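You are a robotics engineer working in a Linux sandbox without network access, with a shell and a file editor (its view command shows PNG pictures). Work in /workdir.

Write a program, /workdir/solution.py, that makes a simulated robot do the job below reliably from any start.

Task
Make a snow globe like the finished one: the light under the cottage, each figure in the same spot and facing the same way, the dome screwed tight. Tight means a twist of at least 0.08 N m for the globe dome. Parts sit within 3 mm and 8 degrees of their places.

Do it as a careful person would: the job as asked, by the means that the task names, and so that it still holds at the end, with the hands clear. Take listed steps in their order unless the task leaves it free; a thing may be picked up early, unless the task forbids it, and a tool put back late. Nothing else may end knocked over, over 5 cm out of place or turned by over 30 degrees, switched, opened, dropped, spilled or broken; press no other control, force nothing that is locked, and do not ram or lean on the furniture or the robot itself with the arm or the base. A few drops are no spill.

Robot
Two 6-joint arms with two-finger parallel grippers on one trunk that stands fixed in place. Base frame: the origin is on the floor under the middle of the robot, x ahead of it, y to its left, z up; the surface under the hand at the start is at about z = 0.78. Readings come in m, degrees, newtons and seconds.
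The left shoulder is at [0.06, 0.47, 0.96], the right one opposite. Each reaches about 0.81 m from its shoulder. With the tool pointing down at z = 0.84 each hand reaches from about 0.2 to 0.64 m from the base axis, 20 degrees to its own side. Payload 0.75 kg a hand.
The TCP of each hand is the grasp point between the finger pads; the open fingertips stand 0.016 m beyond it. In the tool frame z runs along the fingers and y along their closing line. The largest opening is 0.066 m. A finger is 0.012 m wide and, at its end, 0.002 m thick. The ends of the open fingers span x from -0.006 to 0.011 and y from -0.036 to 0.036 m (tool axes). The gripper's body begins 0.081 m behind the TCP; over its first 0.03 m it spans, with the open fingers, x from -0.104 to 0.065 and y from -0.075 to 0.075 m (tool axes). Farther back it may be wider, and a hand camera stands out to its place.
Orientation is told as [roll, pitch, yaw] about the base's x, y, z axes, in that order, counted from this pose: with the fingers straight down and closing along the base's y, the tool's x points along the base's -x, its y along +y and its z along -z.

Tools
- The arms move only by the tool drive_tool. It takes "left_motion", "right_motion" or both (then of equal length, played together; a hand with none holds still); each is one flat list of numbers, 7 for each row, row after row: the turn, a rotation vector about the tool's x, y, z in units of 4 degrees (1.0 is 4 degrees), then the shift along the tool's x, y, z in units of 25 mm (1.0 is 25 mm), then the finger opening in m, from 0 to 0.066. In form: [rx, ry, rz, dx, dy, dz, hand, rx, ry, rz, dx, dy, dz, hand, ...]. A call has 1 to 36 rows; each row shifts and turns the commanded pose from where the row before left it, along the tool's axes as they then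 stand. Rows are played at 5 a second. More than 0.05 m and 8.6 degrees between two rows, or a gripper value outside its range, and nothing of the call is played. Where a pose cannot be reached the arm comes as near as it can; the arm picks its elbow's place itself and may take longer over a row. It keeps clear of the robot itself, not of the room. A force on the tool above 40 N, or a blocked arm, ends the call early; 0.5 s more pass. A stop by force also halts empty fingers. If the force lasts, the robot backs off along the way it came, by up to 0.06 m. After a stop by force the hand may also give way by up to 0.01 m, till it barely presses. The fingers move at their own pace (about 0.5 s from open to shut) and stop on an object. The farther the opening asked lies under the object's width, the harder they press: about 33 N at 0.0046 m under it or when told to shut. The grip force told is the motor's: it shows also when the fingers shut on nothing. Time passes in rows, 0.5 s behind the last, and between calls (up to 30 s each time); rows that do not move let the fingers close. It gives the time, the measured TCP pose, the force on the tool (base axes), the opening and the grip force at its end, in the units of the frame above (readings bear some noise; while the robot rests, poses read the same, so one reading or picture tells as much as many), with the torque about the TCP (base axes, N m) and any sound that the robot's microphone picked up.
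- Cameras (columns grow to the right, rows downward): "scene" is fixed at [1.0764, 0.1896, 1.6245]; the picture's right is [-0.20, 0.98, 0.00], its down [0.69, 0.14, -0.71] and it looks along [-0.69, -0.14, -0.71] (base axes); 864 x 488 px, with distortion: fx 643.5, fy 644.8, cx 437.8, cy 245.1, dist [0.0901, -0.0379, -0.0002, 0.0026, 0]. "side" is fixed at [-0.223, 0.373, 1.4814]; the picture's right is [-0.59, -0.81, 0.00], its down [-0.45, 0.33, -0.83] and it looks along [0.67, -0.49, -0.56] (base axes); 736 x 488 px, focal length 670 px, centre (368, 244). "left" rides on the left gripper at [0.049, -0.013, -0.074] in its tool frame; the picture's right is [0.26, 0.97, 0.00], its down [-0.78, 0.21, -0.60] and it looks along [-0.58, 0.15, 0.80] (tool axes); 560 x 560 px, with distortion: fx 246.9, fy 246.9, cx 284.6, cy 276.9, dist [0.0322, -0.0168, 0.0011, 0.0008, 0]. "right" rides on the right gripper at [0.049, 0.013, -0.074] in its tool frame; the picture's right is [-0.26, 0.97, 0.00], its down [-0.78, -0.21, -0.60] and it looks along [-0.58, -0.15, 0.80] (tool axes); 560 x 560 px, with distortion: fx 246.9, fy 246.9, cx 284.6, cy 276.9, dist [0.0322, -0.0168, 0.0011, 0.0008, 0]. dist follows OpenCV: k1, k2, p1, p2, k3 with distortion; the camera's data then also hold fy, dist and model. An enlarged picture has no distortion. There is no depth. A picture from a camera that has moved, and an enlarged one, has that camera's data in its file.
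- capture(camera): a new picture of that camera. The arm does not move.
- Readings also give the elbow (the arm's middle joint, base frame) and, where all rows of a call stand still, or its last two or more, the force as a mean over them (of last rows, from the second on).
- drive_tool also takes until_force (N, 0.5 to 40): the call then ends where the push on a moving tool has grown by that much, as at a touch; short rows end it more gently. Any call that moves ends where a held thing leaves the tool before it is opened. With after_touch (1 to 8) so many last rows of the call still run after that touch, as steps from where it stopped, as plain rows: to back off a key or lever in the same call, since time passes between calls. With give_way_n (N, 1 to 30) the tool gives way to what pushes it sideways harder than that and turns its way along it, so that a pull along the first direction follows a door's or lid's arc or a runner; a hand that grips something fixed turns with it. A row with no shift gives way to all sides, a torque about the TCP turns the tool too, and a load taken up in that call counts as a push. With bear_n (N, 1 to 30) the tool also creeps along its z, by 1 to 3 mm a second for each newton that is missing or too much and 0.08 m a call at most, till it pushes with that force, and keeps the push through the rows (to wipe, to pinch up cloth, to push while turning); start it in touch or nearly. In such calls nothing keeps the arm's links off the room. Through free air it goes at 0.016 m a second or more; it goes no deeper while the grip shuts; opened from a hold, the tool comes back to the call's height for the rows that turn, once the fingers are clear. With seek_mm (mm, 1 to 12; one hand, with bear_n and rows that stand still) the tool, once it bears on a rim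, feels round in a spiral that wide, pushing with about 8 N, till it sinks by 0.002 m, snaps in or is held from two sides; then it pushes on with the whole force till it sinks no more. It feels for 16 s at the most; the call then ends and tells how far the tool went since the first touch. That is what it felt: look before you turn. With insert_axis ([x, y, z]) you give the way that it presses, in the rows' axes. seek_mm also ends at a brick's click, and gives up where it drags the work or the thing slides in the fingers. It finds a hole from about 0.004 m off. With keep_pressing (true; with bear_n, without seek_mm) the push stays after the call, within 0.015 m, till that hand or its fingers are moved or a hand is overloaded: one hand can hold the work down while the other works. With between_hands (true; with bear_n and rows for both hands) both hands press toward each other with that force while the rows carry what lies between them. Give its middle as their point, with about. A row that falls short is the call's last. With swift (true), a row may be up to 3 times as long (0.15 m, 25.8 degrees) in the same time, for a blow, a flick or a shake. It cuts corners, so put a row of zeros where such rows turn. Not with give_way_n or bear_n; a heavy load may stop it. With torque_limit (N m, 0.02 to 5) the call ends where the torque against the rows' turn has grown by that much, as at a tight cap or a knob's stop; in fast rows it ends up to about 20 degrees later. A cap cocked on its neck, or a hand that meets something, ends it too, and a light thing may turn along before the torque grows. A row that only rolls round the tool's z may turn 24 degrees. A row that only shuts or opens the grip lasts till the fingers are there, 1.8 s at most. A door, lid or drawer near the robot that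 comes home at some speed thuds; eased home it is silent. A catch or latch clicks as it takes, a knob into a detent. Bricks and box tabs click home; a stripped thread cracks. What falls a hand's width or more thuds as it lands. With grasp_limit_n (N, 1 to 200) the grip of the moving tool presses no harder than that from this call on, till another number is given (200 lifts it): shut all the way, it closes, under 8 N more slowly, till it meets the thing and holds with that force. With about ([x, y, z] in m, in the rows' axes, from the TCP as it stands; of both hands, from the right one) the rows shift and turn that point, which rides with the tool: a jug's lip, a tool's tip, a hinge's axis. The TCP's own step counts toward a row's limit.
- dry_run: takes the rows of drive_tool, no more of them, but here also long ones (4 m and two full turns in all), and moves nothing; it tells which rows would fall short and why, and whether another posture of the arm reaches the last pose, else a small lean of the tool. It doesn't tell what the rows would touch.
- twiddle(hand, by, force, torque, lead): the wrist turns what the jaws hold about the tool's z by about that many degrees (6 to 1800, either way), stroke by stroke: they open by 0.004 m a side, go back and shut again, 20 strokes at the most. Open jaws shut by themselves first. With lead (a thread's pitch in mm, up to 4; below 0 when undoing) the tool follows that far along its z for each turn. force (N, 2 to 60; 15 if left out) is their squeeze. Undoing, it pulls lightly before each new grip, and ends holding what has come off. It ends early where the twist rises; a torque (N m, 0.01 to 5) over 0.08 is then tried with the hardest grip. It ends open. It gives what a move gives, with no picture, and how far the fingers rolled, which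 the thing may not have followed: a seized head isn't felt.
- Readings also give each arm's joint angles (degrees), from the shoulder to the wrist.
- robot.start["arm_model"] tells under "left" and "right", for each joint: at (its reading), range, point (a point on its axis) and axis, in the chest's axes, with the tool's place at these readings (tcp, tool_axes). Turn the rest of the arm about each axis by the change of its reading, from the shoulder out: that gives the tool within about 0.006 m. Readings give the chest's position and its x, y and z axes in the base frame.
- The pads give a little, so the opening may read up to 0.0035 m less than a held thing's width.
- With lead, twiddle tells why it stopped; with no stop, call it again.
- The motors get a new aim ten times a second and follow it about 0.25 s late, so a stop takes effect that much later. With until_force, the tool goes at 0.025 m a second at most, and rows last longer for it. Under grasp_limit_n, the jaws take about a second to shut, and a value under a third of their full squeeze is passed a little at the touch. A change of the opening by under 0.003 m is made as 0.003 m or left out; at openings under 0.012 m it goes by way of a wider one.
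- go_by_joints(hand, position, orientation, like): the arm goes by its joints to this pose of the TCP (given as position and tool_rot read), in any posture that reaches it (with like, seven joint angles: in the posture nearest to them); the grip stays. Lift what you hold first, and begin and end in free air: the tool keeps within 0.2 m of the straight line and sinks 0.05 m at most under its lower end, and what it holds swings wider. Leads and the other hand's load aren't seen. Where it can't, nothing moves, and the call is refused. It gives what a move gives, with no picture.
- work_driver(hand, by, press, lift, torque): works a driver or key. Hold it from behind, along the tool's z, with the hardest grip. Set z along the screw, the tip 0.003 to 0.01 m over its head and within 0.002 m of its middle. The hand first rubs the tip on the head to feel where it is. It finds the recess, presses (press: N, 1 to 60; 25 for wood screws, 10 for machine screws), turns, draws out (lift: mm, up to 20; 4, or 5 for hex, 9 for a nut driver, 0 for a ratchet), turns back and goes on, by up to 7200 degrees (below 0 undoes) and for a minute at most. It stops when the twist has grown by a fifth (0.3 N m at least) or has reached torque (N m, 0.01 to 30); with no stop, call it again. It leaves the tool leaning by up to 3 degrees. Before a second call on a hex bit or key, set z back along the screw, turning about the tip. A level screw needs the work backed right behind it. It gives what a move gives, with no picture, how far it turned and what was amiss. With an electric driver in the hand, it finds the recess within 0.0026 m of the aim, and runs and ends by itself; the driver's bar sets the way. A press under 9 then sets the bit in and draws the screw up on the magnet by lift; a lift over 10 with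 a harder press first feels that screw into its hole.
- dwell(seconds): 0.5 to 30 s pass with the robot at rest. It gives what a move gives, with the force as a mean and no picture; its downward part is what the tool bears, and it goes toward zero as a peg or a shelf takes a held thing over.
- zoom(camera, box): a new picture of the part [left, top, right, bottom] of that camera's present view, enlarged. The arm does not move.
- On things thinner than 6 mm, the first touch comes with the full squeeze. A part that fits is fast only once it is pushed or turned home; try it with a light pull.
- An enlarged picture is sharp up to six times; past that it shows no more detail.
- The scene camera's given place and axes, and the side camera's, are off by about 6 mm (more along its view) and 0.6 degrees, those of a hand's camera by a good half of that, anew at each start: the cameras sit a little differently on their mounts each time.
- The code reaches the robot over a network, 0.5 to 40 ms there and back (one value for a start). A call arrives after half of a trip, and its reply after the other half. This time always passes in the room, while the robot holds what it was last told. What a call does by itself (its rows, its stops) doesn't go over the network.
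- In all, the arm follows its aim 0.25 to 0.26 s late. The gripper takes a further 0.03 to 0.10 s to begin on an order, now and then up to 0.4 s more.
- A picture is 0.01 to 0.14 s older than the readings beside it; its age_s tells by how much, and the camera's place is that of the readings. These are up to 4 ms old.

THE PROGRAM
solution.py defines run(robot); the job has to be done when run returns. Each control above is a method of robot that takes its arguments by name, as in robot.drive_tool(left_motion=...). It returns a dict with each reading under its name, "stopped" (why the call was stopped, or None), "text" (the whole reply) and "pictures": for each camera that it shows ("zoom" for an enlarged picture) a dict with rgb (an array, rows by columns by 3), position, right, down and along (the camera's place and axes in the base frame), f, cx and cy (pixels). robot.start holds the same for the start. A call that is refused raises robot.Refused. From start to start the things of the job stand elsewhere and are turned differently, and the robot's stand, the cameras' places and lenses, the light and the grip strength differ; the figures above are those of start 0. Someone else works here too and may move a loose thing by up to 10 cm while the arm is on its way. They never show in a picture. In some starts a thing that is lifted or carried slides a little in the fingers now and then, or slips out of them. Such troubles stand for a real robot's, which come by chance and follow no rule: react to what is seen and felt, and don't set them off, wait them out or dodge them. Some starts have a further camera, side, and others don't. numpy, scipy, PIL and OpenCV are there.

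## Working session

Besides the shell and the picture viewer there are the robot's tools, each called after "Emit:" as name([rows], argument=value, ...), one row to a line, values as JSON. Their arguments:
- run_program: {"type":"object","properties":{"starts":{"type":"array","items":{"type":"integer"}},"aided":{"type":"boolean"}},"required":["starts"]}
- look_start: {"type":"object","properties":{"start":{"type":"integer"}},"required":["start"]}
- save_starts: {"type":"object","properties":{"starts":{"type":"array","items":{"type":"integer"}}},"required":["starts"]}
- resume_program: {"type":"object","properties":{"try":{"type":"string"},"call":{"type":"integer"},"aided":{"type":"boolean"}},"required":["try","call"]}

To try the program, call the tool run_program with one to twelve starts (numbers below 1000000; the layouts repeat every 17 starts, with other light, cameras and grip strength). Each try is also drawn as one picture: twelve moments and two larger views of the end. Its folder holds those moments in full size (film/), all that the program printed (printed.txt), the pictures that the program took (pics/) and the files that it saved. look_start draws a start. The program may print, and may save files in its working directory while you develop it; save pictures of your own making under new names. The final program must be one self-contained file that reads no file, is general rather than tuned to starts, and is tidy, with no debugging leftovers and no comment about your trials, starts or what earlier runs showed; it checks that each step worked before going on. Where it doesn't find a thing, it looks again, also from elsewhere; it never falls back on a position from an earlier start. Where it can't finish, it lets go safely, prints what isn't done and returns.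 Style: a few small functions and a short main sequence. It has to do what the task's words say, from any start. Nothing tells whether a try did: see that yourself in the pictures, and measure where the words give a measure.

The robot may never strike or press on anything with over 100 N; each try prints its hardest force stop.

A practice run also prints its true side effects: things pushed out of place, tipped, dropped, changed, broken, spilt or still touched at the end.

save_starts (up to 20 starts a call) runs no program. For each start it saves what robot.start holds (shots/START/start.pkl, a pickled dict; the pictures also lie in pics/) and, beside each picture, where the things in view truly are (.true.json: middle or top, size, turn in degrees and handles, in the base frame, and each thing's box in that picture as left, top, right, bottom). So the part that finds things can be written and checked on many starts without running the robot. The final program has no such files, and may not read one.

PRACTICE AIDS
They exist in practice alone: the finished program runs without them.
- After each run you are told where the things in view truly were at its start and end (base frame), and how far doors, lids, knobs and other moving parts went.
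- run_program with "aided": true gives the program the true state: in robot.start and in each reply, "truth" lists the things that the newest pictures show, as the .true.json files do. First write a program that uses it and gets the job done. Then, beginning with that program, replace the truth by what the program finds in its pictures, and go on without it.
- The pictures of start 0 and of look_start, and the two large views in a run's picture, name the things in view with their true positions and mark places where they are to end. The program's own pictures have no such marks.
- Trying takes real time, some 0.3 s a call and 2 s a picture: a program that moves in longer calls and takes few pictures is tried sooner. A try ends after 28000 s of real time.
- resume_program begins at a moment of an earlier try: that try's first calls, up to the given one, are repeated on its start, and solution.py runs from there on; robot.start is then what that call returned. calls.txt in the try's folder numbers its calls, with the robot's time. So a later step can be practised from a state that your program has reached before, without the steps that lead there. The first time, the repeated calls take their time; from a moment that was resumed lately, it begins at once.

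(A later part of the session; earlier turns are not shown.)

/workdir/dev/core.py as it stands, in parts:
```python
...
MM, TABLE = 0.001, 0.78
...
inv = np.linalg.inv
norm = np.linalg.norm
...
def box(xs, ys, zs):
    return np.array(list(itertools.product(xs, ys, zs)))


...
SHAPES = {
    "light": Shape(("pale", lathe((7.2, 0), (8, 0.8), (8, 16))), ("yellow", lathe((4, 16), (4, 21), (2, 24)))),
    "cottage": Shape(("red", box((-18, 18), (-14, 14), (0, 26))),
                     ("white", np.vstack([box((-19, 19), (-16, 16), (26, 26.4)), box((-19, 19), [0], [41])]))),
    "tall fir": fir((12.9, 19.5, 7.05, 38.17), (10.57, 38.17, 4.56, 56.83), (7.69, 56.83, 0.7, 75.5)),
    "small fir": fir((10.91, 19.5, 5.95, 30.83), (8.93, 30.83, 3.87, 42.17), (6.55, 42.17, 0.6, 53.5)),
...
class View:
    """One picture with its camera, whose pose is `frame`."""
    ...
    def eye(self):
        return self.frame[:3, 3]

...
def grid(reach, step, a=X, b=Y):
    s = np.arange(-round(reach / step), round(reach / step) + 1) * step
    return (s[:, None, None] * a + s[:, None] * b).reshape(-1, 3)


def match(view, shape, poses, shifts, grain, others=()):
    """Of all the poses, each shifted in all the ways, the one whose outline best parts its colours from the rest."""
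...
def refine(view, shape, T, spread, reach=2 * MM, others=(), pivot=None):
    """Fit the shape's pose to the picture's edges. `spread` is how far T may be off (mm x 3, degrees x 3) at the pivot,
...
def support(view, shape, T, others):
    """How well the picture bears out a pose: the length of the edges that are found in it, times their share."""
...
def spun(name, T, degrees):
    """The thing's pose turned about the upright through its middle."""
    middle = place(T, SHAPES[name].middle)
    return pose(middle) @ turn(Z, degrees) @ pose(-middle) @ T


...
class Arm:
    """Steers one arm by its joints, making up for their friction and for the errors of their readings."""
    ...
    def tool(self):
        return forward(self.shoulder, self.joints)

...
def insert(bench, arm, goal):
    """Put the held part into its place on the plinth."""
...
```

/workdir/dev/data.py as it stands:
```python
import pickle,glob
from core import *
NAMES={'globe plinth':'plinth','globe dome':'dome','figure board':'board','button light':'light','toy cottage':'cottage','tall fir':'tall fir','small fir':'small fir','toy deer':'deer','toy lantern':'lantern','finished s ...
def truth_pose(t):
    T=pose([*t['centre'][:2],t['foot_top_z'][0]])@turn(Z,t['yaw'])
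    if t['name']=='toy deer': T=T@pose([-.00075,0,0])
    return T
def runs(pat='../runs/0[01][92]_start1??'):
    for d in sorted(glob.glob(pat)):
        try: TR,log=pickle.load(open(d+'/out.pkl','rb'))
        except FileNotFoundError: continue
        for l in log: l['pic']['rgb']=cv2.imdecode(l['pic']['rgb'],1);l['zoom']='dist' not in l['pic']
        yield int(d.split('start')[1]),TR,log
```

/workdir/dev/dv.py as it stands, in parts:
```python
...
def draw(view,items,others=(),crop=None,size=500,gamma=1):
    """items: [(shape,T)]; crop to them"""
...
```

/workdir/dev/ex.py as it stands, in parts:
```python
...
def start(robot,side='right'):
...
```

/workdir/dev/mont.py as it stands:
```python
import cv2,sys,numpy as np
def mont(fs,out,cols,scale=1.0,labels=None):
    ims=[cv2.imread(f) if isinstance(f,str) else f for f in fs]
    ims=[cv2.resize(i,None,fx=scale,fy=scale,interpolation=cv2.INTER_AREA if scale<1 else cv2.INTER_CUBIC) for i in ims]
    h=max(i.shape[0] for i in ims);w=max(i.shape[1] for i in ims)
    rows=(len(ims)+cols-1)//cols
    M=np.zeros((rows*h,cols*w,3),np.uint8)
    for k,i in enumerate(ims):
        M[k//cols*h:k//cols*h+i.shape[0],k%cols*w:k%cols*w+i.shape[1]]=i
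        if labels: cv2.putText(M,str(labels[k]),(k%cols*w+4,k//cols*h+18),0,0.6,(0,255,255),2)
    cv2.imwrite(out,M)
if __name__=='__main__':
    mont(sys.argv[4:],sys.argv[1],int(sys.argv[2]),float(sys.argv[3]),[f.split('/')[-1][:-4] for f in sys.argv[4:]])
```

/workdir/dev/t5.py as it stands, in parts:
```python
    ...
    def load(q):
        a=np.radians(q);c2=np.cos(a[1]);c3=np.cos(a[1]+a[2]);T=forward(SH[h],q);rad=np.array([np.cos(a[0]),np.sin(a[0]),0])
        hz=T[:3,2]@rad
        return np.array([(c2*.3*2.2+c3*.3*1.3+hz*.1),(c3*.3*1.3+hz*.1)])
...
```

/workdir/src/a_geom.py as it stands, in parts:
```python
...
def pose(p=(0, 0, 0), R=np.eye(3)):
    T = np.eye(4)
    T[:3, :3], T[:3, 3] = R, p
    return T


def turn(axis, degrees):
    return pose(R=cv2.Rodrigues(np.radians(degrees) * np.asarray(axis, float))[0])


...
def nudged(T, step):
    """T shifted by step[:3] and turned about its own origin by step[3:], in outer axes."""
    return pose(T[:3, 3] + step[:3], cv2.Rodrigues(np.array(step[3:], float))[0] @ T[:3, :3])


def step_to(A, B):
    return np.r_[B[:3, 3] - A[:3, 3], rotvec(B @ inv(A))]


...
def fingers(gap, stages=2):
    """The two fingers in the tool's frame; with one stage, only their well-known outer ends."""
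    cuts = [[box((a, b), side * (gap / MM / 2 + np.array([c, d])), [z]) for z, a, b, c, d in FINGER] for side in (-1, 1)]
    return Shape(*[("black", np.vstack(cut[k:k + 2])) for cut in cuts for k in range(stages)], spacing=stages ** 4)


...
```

```bash
cd /workdir; grep -n -B3 -A3 -i "passed its limit\|stopped" runs/045_start213/calls.txt | cut -c1-260 | head -30; cat > /tmp/q.py <<'E'
import pickle,sys,numpy as np
sys.path.insert(0,'/workdir/dev')
np.set_printoptions(precision=1,suppress=True,linewidth=200,floatmode='fixed')
H,L=pickle.load(open('/workdir/runs/045_start213/dump.pkl','rb'))
for l in L:
    if l[0]=='left' and l[1]=='cottage': print(l[2],l[3],l[6])
E
python3 /tmp/q.py | head -14; python3 dev/mont.py dev/m1.png 4 0.8 runs/045_start213/v03[3-9]* runs/045_start213/v04[0-2]* runs/045_start213/v04[45]*
```

```text
[-17.2 -48.6  87.8 -59.6  43.7  99.9] [-17.2 -46.7  88.1 -59.3  43.9  99.9] [-3.0, -0.3, -9.3]
[-17.1 -56.0  84.1 -52.2  50.8  88.6] [-17.2 -54.3  84.4 -51.8  51.1  88.5] [5.0, -0.9, -6.7]
[-45.8 -26.3  29.7 -33.2  54.5  51.8] [-45.9 -26.8  30.6 -32.9  54.5  51.9] [-23.1, 25.0, -3.4]
[-44.8 -20.0  24.6 -34.9  56.2  46.0] [-45.0 -19.9  24.1 -34.5  57.0  45.5] [-14.2, 13.5, 2.2]
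[-44.8 -20.1  24.0 -34.7  56.8  45.6] [-45.0 -20.3  24.1 -34.2  57.2  45.6] [-15.9, 15.6, 0.4]
[-44.6 -17.0  24.0 -36.1  55.1  47.9] [-44.9 -17.2  24.3 -35.3  55.4  47.5] [-22.0, 20.6, 1.5]
[-44.7 -28.1  24.0 -32.7  64.0  41.5] [-44.8 -26.5  24.2 -32.6  63.9  41.2] [18.1, -18.7, -1.2]
[   8.4 -107.7  106.7   -2.2   70.6   -7.8] [  10.3 -107.7  107.0   -4.6   70.5   -5.6] [12.4, 0.2, 6.3]
[  1.0 -53.2  83.5 -44.6  65.5 104.0] [  1.4 -53.3  83.9 -45.0  66.1 104.2] [-15.6, -0.1, 0.9]
[  0.7 -46.3  86.4 -47.2  59.0 110.3] [  0.8 -46.6  86.0 -47.4  59.6 110.2] [3.9, 1.5, 5.4]
[  1.2 -45.9  86.8 -47.4  58.6 111.1] [  1.2 -46.1  86.4 -47.7  59.4 111.1] [2.1, -1.3, 4.9]
[  1.4 -45.0  87.8 -48.8  56.8 113.4] [  1.3 -45.4  87.6 -48.9  57.3 113.2] [-1.7, 0.2, 5.2]
[  1.2 -43.5  87.8 -49.4  55.8 114.6] [  1.3 -44.8  87.6 -50.4  56.8 114.8] [-9.2, 2.3, 16.4]
[-18.3 -59.0  98.4   7.7  29.7 -32.9] [-18.2 -57.3  98.6   7.4  29.6 -32.7] [0.3, 0.5, -8.1]
```

```bash
cd /workdir; sed 's/  */ /g; s/\[ /[/g' runs/045_start214/log.txt | awk '$1<=330' | grep -v fingers | sed 's/shift \[[^]]*\] held/held/; s/Fz.*miss/miss/' | cut -c1-170; cat > /tmp/q.py <<'E'
import pickle,sys,numpy as np
np.set_printoptions(precision=1,suppress=True,linewidth=200,floatmode='fixed')
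H,L=pickle.load(open('/workdir/runs/045_start214/dump.pkl','rb'))
for l in L:
    if l[0]=='left' and l[1]=='light': print(l[2],l[3],l[6])
E
python3 /tmp/q.py | sed -n 4,16p
```

```text
 0 CP 0 survey
 9 SURVEY v10 pli 70 0.320,-0.210,1 y2 | sam 58 0.364,-0.569,1 y7 | dom 65 0.350,-0.401,1 | boa 93 0.359,0.022,1 y97 | cot 99 0.262,0.107,0 y-161 | tal 51 0.465,-0.031,0 
 9 == light left lean [40.0 40.0] w 0.016 from [0.395, 0.141, 0.78] to seat 0.2s
 34 v11 board 0.97 shift [-9.4 -14.4] [0.0 0.0 -0.1 0.4 -0.2 -3.2]
 34 v12 board 0.98 shift [-0.5 -0.1] [0.0 0.0 -0.5 -0.0 0.0 0.0]
 34 prepared left cam [1.9 -1.9 -1.4] off [0.0 -0.1 -0.2 -0.4 -2.8 -0.0] sh [-10.0 -14.5 0.0]
 40 v13 light 0.89 shift [-7.6 7.0] [0.0 0.0 5.3 -2.1 -1.5 5.3]
 46 v14 light 0.80 shift [-0.1 -3.3] [0.0 0.0 -1.0 -0.2 -0.4 1.5]
 49 gap 14.4 F 32.0 miss [-0.6 -0.1 0.8] trim [0.3 0.5 0.6]
 60 v15 plinth 0.78 held 0.61 moved 1.4,0.9 rel [1.5 -2.8 83.8] tilt [1.5 0.1] miss [-0.6 -0.1 0.8] then [-77.3 -328.2 103.5]
 66 v16 plinth 0.74 held 0.59 moved 1.2,1.7 rel [-0.9 0.0 41.3] tilt [-0.7 0.8] miss [-1.1 0.7 -3.6] then [0.0 0.0 0.0]
 72 v17 plinth 0.58 held 0.57 moved 0.7,1.5 rel [-2.4 1.0 11.7] tilt [1.4 -1.3] miss [-1.9 0.1 -1.3] then [0.0 0.0 0.0]
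 84 v18 plinth 0.56 held 0.48 moved 0.7,0.5 rel [-2.8 0.0 6.8] tilt [1.1 -1.1] miss [-2.2 0.2 -1.3] then [-0.4 -0.0 -1.6]
 97 v19 plinth 0.56 held 0.52 moved 1.0,2.3 rel [4.4 -2.4 6.7] tilt [-0.8 2.1] miss [1.5 0.3 2.1] then [2.2 -1.3 -5.6]
 103 v20 plinth 0.57 held 0.41 moved 0.9,2.6 rel [1.1 1.0 6.1] tilt [-0.5 -3.3] miss [-0.3 0.3 -0.0] then [0.6 -1.1 -3.6]
 106 v21 plinth 0.56 held 0.54 moved 1.6,9.7 rel [1.2 0.2 4.7] tilt [1.8 -12.2] miss [-0.3 0.3 -0.0] then [1.6 -3.1 -4.9]
 117 v22 plinth 0.54 held 0.61 moved 0.8,2.8 rel [-1.8 2.0 6.3] tilt [2.1 -3.2] miss [-0.3 -0.0 0.6] then [0.0 0.1 -4.3]
 123 v23 plinth 0.53 held 0.73 moved 2.8,3.9 rel [0.9 -2.8 5.7] tilt [-1.7 2.8] miss [0.5 0.2 0.8] then [0.1 -0.4 -5.5]
 136 v24 plinth 0.55 held 0.56 moved 2.8,5.2 rel [6.3 -1.3 6.4] tilt [-4.0 2.4] miss [1.5 1.3 0.0] then [1.6 -0.6 -3.3]
 146 v25 plinth 0.57 held 0.45 moved 4.2,5.9 rel [-1.3 4.7 9.5] tilt [2.7 -5.6] miss [0.4 0.5 -0.3] then [0.6 -0.9 -0.5]
 159 v26 plinth 0.55 held 0.65 moved 0.3,1.5 rel [-3.1 -1.5 7.1] tilt [1.3 0.1] miss [-1.5 -0.5 0.1] then [0.5 -0.3 -3.4]
 171 v27 plinth 0.54 held 0.65 moved 0.2,0.8 rel [2.8 0.9 7.0] tilt [0.4 -0.9] miss [0.6 0.7 -1.1] then [1.0 -0.7 -1.8]
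 182 v28 plinth 0.53 held 0.65 moved 0.5,1.4 rel [-2.4 0.2 7.1] tilt [0.2 -1.5] miss [-1.5 -0.5 0.7] then [0.6 -0.2 -3.7]
 194 v29 plinth 0.53 held 0.64 moved 1.3,1.1 rel [3.7 1.2 7.1] tilt [-0.0 -1.9] miss [1.6 2.0 -2.6] then [1.8 -1.1 -0.2]
 203 v30 plinth 0.51 held 0.64 moved 0.7,0.2 rel [1.4 2.0 6.8] tilt [-0.0 -0.7] miss [0.4 0.4 -0.6] then [1.2 -0.3 -2.5]
 216 v31 plinth 0.54 held 0.65 moved 1.4,0.8 rel [-1.1 -6.2 7.2] tilt [-1.3 0.5] miss [-0.4 -4.1 5.4] then [1.0 -1.7 -8.3]
 228 v32 plinth 0.48 held 0.52 moved 10.1,10.2 rel [3.5 -9.1 0.6] tilt [-4.1 8.9] miss [-1.8 0.6 -3.5] then [0.3 0.4 -5.9]
 230 v33 plinth 0.46 held 0.59 moved 0.7,2.9 rel [4.3 -8.7 0.5] tilt [-3.7 6.5] miss [-1.8 0.6 -3.5] then [1.9 -3.0 -6.1]
 234 PRINT Trying again: the light does not go into its place
 234 CP 114 survey
 244 SURVEY v34 tal 51 0.465,-0.031,0
 270 before letting go TRUE rel [116.1 409.2 -25.0] yaw 162 tilt 0 pl [0.322, -0.201] 2.0
 270 after TRUE rel [116.1 409.2 -25.0] yaw 162 tilt 0 pl [0.322, -0.201] 2.0
 273 CP 135 survey
 278 SURVEY v35 tal 51 0.465,-0.031,0
 278 == light left lean [40.0 40.0] w 0.016 from [0.419, 0.225, 0.78] to seat 0.2s
 290 v36 board 0.99 shift [3.2 -2.3] [0.0 0.0 -0.1 -0.0 -0.1 2.3]
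 290 v37 board 0.99 shift [-0.3 0.3] [0.0 0.0 -0.0 0.0 0.0 -0.0]
 290 prepared left cam [2.0 -1.5 -1.4] off [-0.1 0.2 -0.3 0.7 -3.4 -2.8] sh [-14.4 -14.4 0.0]
 296 v38 light 0.83 shift [-6.2 4.8] [0.0 0.0 1.2 -1.1 -0.5 -3.8]
 301 v39 light 0.75 shift [0.2 -1.1] [0.0 0.0 -0.3 -0.0 0.1 1.7]
 312 gap 14.4 F 31.9 miss [3.0 1.0 2.4] trim [-1.9 -0.3 -1.1]
 324 v40 plinth 0.80 held 0.60 moved 4.9,1.1 rel [6.9 4.3 83.6] tilt [-0.9 -0.4] miss [3.0 1.0 2.4] then [-102.8 -410.2 103.7]
[-64.8 -26.6  41.8 -10.6  38.9  17.8] [-64.8 -26.7  40.8  -9.8  39.9  16.9] [2.6, -5.1, 5.5]
[-65.1 -26.7  41.7 -10.4  39.1  17.6] [-65.1 -26.8  41.2  -9.7  39.7  17.0] [3.6, -7.2, 5.7]
[-64.9 -23.6  40.7 -10.0  38.5  16.8] [-64.9 -23.7  40.2  -9.6  38.8  16.6] [-1.2, 1.5, 3.6]
[-65.3 -23.6  40.7  -9.9  38.5  16.6] [-65.2 -23.7  40.2  -9.5  39.1  16.5] [-2.2, 8.3, 2.6]
[-65.5 -23.9  42.1  -8.3  36.2  15.6] [-65.5 -23.8  41.7  -7.7  36.6  15.1] [-2.1, 4.4, 2.5]
[-65.3 -23.9  41.9  -8.3  36.4  15.6] [-65.3 -23.8  41.2  -7.9  37.0  15.3] [-0.3, 0.3, 3.6]
[-65.6 -24.0  41.9  -8.2  36.5  15.4] [-65.6 -24.0  41.7  -8.0  36.9  15.3] [-6.6, 13.7, 2.4]
[-65.7 -22.9  41.2  -8.2  36.9  15.4] [-65.6 -23.7  41.3  -8.1  37.3  15.1] [-6.8, 16.5, 6.9]
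[-65.3 -24.2  42.3  -7.7  35.9  15.2] [-65.3 -24.0  42.1  -7.5  36.5  15.4] [-0.3, 1.0, 2.3]
[-65.7 -24.2  41.9  -7.5  36.3  14.9] [-65.7 -24.5  41.6  -7.2  37.1  14.7] [-4.0, 8.2, 3.7]
[-65.3 -24.0  42.1  -7.8  35.9  15.3] [-65.3 -24.4  42.2  -7.5  36.1  15.3] [-1.2, 0.2, 4.9]
[-65.3 -22.8  41.7  -7.7  35.6  15.5] [-65.3 -23.6  41.9  -7.4  35.1  15.4] [5.5, -12.0, 7.2]
[-65.8 -22.9  39.2  -6.1  40.0  13.6] [-65.7 -23.3  39.2  -5.6  40.4  13.3] [-2.1, 6.9, 4.0]
```

View /workdir/dev/m1.png

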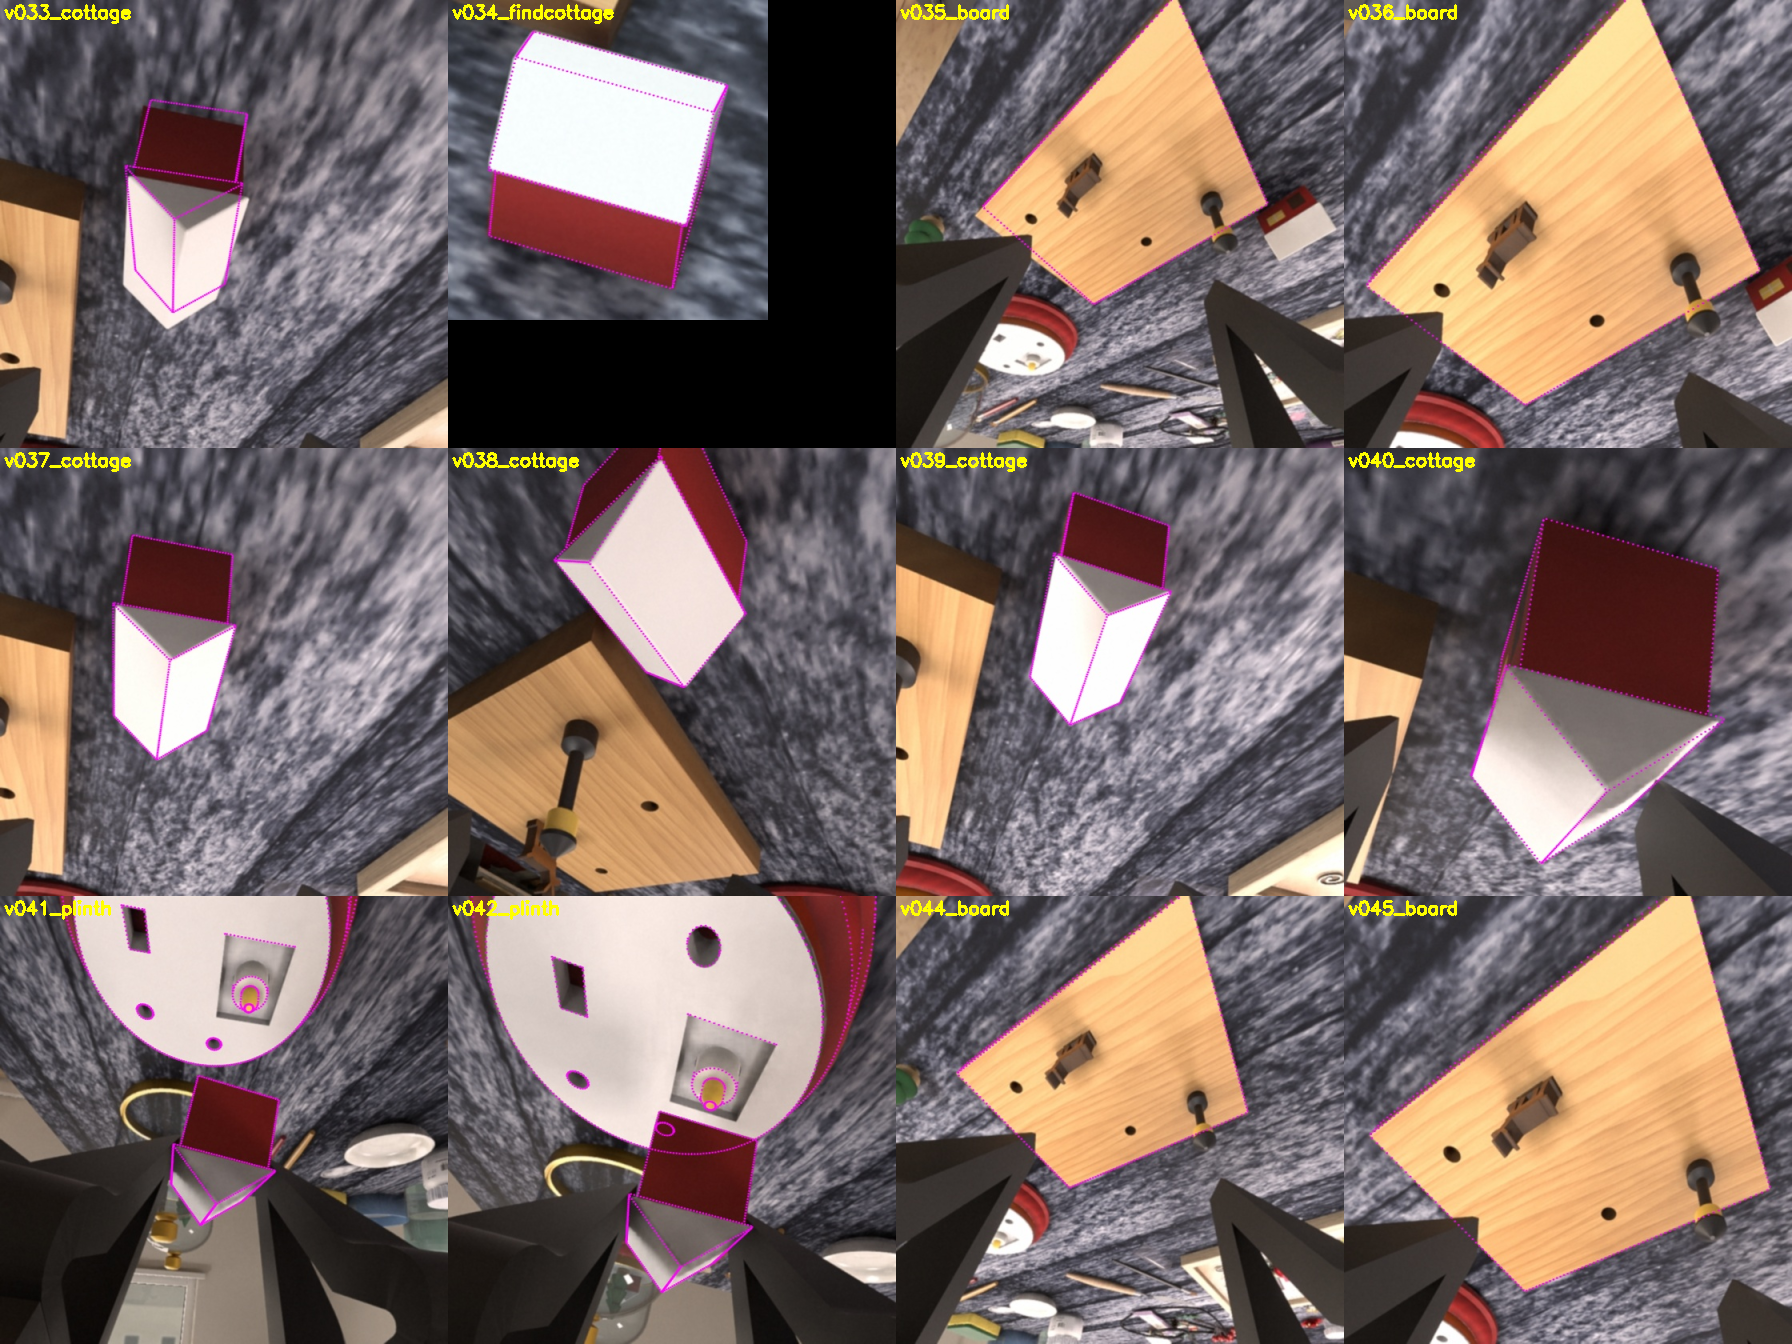

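```bash
cd /workdir; sed 's/  */ /g; s/\[ /[/g' runs/045_start213/log.txt | awk '$1<=152' | cut -c1-200; grep -h prepared runs/04[345]_*/log.txt | sed 's/  */ /g; s/\[ /[/g' | grep left
```

```text
 0 CP 0 survey
 9 SURVEY v10 pli 68 0.446,-0.099,1 y-86 | sam 56 0.453,-0.466,1 y-5 | dom 65 0.438,-0.281,1 | boa 89 0.390,0.100,1 y90 | cot 89 0.484,0.197,0 y-84 | tal 87 0.335,0.253,0 | sma 88 0.309,-0.027,0 | lan
 9 == light left lean [9.0 10.0] w 0.016 from [0.477, 0.133, 0.78] to [0.318, -0.072, 0.78] 1.2s
 34 fingers [-0.9 -1.2 2.8] 0.52 [-1.0 -1.0 3.3] 0.58 [-0.8 -1.2 2.8] 0.68 rival 0.6
 34 v11 board 0.80 shift [3.8 -23.4] [0.0 0.0 0.5 -0.0 -0.8 5.1]
 34 v12 board 0.77 shift [-0.6 -2.5] [0.0 0.0 -1.4 0.4 -0.5 1.4]
 34 prepared left cam [0.9 1.2 -2.8] off [0.8 -0.7 -0.2 1.8 5.6 0.3] sh [3.1 -26.0 0.0]
 39 v13 light 0.70 shift [3.4 5.1] [0.0 0.0 8.0 -0.2 2.4 3.2]
 44 v14 light 0.47 shift [-4.6 -0.5] [0.0 0.0 -0.2 0.3 0.1 -0.3]
 54 gap 14.6 F 32.7 miss [0.1 -0.3 0.4] trim [0.7 -1.0 3.1]
 79 before letting go TRUE rel [-28.5 -157.3 -25.0] yaw 3 tilt 3 pl [0.454, -0.096] -86.0
 79 after TRUE rel [-29.4 -156.3 -25.0] yaw 3 tilt 0 pl [0.454, -0.096] -86.0
 81 CP 49 survey
 88 SURVEY v15 lig 95 0.305,-0.081,0
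 88 == light right lean [-0.0 1.0] w 0.016 from [0.305, -0.081, 0.78] to seat 0.2s
 99 fingers [-8.1 0.6 6.6] 0.60 [-8.2 0.6 6.7] 0.62 [-7.9 0.6 6.5] 0.68 rival 0.64
 99 v16 plinth 0.67 shift [-7.4 -4.0] [0.0 0.0 -0.9 0.2 -0.8 -1.0]
 99 v17 plinth 0.66 shift [-0.9 -0.1] [0.0 0.0 -0.1 -0.0 0.1 -0.0]
 99 prepared right cam [8.1 -0.6 -6.6] off [-0.0 -0.0 -0.1 1.0 -0.7 0.1] sh [-8.3 -4.1 0.0]
 107 v18 light 0.84 shift [-5.8 -0.2] [0.0 0.0 1.3 0.2 -0.8 3.5]
 116 v19 light 0.07 shift [0.0 0.0] [0.5 1.2 -0.3 -0.0 -0.0 0.0]
 121 PRINT Trying again: the light is not where it was
 121 CP 76 survey
 126 SURVEY v20 lig 91 0.292,-0.143,0
 126 == light right lean [10.0 10.0] w 0.016 from [0.292, -0.143, 0.78] to seat 0.2s
 138 fingers [-0.0 0.1 0.1] 0.59 [-0.1 0.0 0.3] 0.64 [0.2 0.3 0.1] 0.68 rival 0.68
 138 v21 plinth 0.69 shift [6.3 0.9] [0.0 0.0 -0.0 0.0 -0.1 0.0]
 138 v22 plinth 0.68 shift [-0.6 -0.3] [0.0 0.0 -0.0 -0.0 0.1 0.0]
 138 prepared right cam [8.1 -0.6 -6.7] off [-0.0 -0.0 -0.1 0.9 -0.7 0.1] sh [-8.4 -3.8 0.0]
 147 v23 light 0.89 shift [-5.2 -4.6] [0.0 0.0 1.3 -0.4 -1.3 7.1]
 253 prepared left cam [1.3 -3.5 1.5] off [-0.0 0.2 0.1 2.8 -0.9 0.2] sh [6.6 4.6 0.0]
 102 prepared left cam [2.9 -2.1 -2.9] off [-0.0 -0.1 -0.2 -0.8 -3.0 -0.1] sh [9.7 -11.9 0.0]
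 175 prepared left cam [0.5 0.9 -4.5] off [0.0 -0.0 -0.0 -1.0 -0.9 -0.1] sh [-15.5 -1.5 0.0]
 36 prepared left cam [-4.7 0.6 -2.3] off [0.0 0.3 0.2 0.3 0.0 0.0] sh [18.5 4.9 0.0]
 34 prepared left cam [-4.8 0.2 -2.4] off [0.0 0.3 0.2 0.3 -0.0 0.0] sh [18.7 5.3 0.0]
 34 prepared left cam [0.9 1.0 -2.9] off [0.2 -0.1 -0.1 -2.3 -0.2 -0.2] sh [-0.8 29.7 0.0]
 34 prepared left cam [2.1 -1.8 -1.5] off [-0.0 0.1 -0.1 -0.0 -3.3 -0.0] sh [-14.3 -14.7 0.0]
 32 prepared left cam [5.1 2.2 0.1] off [-0.0 0.1 0.1 3.2 1.3 0.3] sh [6.1 -17.6 0.0]
 34 prepared left cam [0.9 1.2 -2.8] off [0.8 -0.7 -0.2 1.8 5.6 0.3] sh [3.1 -26.0 0.0]
 244 prepared left cam [1.0 0.9 -2.8] off [1.1 -0.5 0.1 3.2 4.7 -0.8] sh [-3.3 -29.0 0.0]
 352 prepared left cam [0.9 1.2 -2.7] off [1.6 1.2 -1.3 3.3 2.2 7.8] sh [-20.0 -18.3 0.0]
 34 prepared left cam [1.9 -1.9 -1.4] off [0.0 -0.1 -0.2 -0.4 -2.8 -0.0] sh [-10.0 -14.5 0.0]
 290 prepared left cam [2.0 -1.5 -1.4] off [-0.1 0.2 -0.3 0.7 -3.4 -2.8] sh [-14.4 -14.4 0.0]
 32 prepared left cam [5.1 2.3 0.2] off [0.0 0.0 0.1 3.1 1.8 0.3] sh [8.2 -18.7 0.0]
 127 prepared left cam [4.9 2.4 -0.2] off [-0.0 0.1 -0.1 3.2 2.1 0.1] sh [9.2 -18.8 0.0]
 234 prepared left cam [-7.1 4.4 -0.2] off [0.0 0.3 0.0 1.9 -4.6 0.1] sh [-26.4 -9.2 0.0]
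```

```bash
cd /workdir; grep -n zoom runs/045_start213/calls.txt | head -22 | cut -c1-140; ls runs/045_start213/pics | grep png | head -40 | tr '\n' ' '
```

```text
4:4 8.6 s zoom
5:5 8.7 s zoom
6:6 8.7 s zoom
7:7 8.8 s zoom
8:8 8.8 s zoom
9:9 8.9 s zoom
10:10 8.9 s zoom
11:11 11.7 s zoom
12:12 14.0 s zoom
13:13 14.8 s zoom
14:14 15.6 s zoom
15:15 17.1 s zoom
16:16 18.6 s zoom
17:17 19.5 s zoom
18:18 20.5 s zoom
19:19 22.5 s zoom
20:20 23.6 s zoom
23:23 31.1 s zoom
25:25 32.3 s zoom
27:27 33.7 s zoom
28:28 34.5 s zoom
29:29 35.8 s zoom
000_left.png 000_right.png 000_scene.png 000_side.png 004_scene.png 005_zoom.png 006_zoom.png 007_zoom.png 008_zoom.png 009_zoom.png 010_zoom.png 011_zoom.png 012_zoom.png 013_zoom.png 015_zoom.png 016_zoom.png 017_zoom.png 018_zoom.png 019_zoom.png 021_zoom.png 022_zoom.png 023_zoom.png 027_zoom.png 029_zoom.png 031_zoom.png 032_zoom.png 033_zoom.png 036_zoom.png 040_zoom.png 052_zoom.png 063_scene.png 064_zoom.png 065_zoom.png 066_zoom.png 067_zoom.png 068_zoom.png 069_zoom.png 070_zoom.png 071_zoom.png 075_zoom.png 
```

```bash
cd /workdir/dev; cat > t42.py <<'E'
from hd import *
import dv,glob,re,os
st=pickle.load(open('../shots/0/start.pkl','rb'))
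arm=Arm(types.SimpleNamespace(start=st),'left');sh=SHAPES['board'];ims=[]
slants = (box([0], [0], (-0.008, 0.008))[:, None] @ np.eye(3, 6) + grid(0.06, 0.06) @ np.eye(3, 6, 3)).reshape(-1,6)
for d in sorted(glob.glob('../runs/04[345]_*')):
    L=open(d+'/log.txt').read();m=re.search(r'boa \d+ (\S+),(\S+),\S+ y(\S+)',L);c=re.search(r'prepared left cam \[(.*?)\]',L)
    if not c: continue
    T=pose([float(m[1]),float(m[2]),TABLE])@turn(Z,float(m[3]));cs=np.array(c[1].split(),float)*MM
    ns=sorted(int(os.path.basename(f)[:3]) for f in glob.glob(d+'/pics/*_zoom.png'))
    for n in ns:
        if all(k in ns for k in (n-5,n-3,n-1,n+1)) and n-2 not in ns and n-4 not in ns:
            v=View(dv.load(f'{d}/pics/{n:03d}_zoom'));tool=v.frame@inv(arm.mount)
            if v.eye[2]>1.3 or norm(v.eye-T[:3,3])>.22 or v.eye[1]<T[1,3]: continue
            v.frame=tool@pose(cs)@arm.mount;others=[(fingers(.066),tool)];fits=[]
            for nudge in slants:
                poses=[spun('board',nudged(T,nudge),a) for a in (0,-4,4,-8,8)]
                f=match(v,sh,poses,grid(50*MM,3*MM),3*MM,others)[1]
                f,q=refine(v,sh,f,(15,15,15,5,5,5),4.2*MM,others);fits.append((q,support(v,sh,f,others),f))
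            a=max(fits,key=lambda f:f[0]);b=max(fits,key=lambda f:f[1])
            D=np.array([1e3,1e3,1e3,57.3,57.3,57.3])
            print(d[8:],n,'share',f'{a[0]:.2f} {a[1]:.0f}',step_to(T,a[2])*D,'| support',f'{b[0]:.2f} {b[1]:.0f}',step_to(T,b[2])*D,'n good',sum(norm(step_to(f[2],b[2])*D)<1.5 for f in fits),flush=True)
            if norm(step_to(a[2],b[2])*D)>1.5 or a[0]<.85: ims+=[dv.draw(v,[(sh,x[2])],others,crop=False,size=640) for x in (a,b)]
while len(ims)%4: ims.append(ims[0]*0)
cv2.imwrite('m1.png',np.vstack([np.hstack(ims[k:k+4]) for k in range(0,len(ims),4)]))
E
time python3 t42.py | sed 's/  */ /g'
```

```text
043_start204 167 share 0.95 98 [-19.2 -11.3 2.7 -1.3 2.4 1.6] | support 0.95 99 [-19.2 -11.2 2.7 -1.3 2.5 1.5] n good 10
043_start209 81 share 0.92 73 [-18.9 29.0 -2.7 3.2 1.4 2.8] | support 0.92 74 [-18.9 29.0 -2.7 3.2 1.4 2.8] n good 11
044_start211 32 share 0.95 88 [-18.2 -7.7 3.7 -0.6 -0.0 -2.4] | support 0.95 88 [-18.2 -7.7 3.8 -0.5 -0.1 -2.4] n good 10
044_start213 32 share 0.86 93 [ 1.3 -9.3 5.3 -4.6 2.3 6.5] | support 0.86 93 [ 1.3 -9.3 5.3 -4.6 2.3 6.5] n good 9
044_start214 32 share 0.96 95 [ 3.3 31.5 -1.6 2.9 1.9 -3.1] | support 0.96 95 [ 3.3 31.6 -1.6 2.8 2.0 -3.2] n good 14
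044_start215 32 share 0.94 106 [-11.9 0.7 2.4 -3.1 1.1 1.2] | support 0.94 107 [-11.9 0.8 2.4 -3.2 1.1 1.1] n good 9Traceback (most recent call last):
  File "/workdir/dev/t42.py", line 25, in <module>
    cv2.imwrite('m1.png',np.vstack([np.hstack(ims[k:k+4]) for k in range(0,len(ims),4)]))
                         ~~~~~~~~~^^^^^^^^^^^^^^^^^^^^^^^^^^^^^^^^^^^^^^^^^^^^^^^^^^^^^^
    return _nx.concatenate(arrs, 0, dtype=dtype, casting=casting)
           ~~~~~~~~~~~~~~~^^^^^^^^^^^^^^^^^^^^^^^^^^^^^^^^^^^^^^^
ValueError: need at least one array to concatenate

real	0m6.265s
user	0m6.461s
sys	0m0.151s
```

```bash
cd /workdir/dev; sed -i 's/>.22 or/>.33 or/; s/04\[345\]/04[5]/' t42.py; python3 t42.py | sed 's/  */ /g'
```

```text
045_start213 32 share 0.78 102 [ 4.7 -8.1 0.4 -4.7 -2.7 6.6] | support 0.78 156 [ 4.7 -8.1 0.6 -4.7 -2.5 6.6] n good 10
045_start213 179 share 0.71 139 [ 6.3 -7.3 -0.9 -4.9 -3.7 6.8] | support 0.71 139 [ 6.3 -7.3 -0.9 -4.9 -3.7 6.8] n good 3
045_start213 238 share 0.90 192 [ 4.5 -9.7 6.9 -5.3 1.9 6.6] | support 0.90 194 [ 4.5 -9.7 6.9 -5.3 1.9 6.6] n good 8
045_start214 32 share 0.97 184 [ 0.7 31.7 -5.0 2.8 1.5 -3.1] | support 0.97 184 [ 0.7 31.7 -5.1 2.8 1.4 -3.1] n good 10
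045_start214 183 share 0.96 153 [-2.5 31.1 -4.2 2.8 2.2 -3.1] | support 0.96 153 [-2.5 31.1 -4.2 2.8 2.2 -3.1] n good 12
045_start215 32 share 0.95 206 [-12.4 -0.2 3.2 -3.4 0.9 1.1] | support 0.95 207 [-12.4 -0.2 3.2 -3.4 0.9 1.1] n good 11
045_start215 94 share 0.88 124 [-10.7 -0.0 3.0 -3.7 2.0 1.0] | support 0.74 148 [-11.2 -0.1 2.7 -3.8 0.3 1.2] n good 11
```

```bash
cd /workdir/dev; cat > t43.py <<'E'
from hd import *
import dv
st=pickle.load(open('../shots/0/start.pkl','rb'))
arm=Arm(types.SimpleNamespace(start=st),'left');sh=SHAPES['board'];ims=[]
D=np.array([1e3,1e3,1e3,57.3,57.3,57.3])
T=pose([.39,.1,TABLE])@turn(Z,90)
for n in (32,179):
    v=View(dv.load(f'../runs/045_start213/pics/{n:03d}_zoom'));tool=v.frame@inv(arm.mount);v.frame=tool@pose(np.array([.9,1.2,-2.8])*MM)@arm.mount;others=[(fingers(.066),tool)]
    for s in ([4.7,-8.1,.6,-4.7,-2.5,6.6],[4.5,-9.7,6.9,-5.3,1.9,6.6]):
        f=nudged(T,np.array(s)/D);f=match(v,sh,[f],grid(10*MM,MM),3*MM,others)[1]
        f,q=refine(v,sh,f,(15,15,15,5,5,5),3*MM,others);print(n,round(q,2),round(support(v,sh,f,others)),step_to(T,f)*D)
        ims.append(dv.draw(v,[(sh,f)],others,crop=False,size=900,gamma=.6))
cv2.imwrite('m1.png',np.vstack([np.hstack(ims[:2]),np.hstack(ims[2:])]))
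E
python3 t43.py
```

```text
32 0.78 102 [ 4.7 -8.1  0.4 -4.7 -2.7  6.6]
32 0.78 155 [ 4.6 -8.1  0.8 -4.8 -2.3  6.6]
179 0.62 114 [ 3.8 -7.3  6.7 -4.8  2.4  6.8]
179 0.62 114 [ 3.8 -7.3  6.7 -4.8  2.4  6.7]
```

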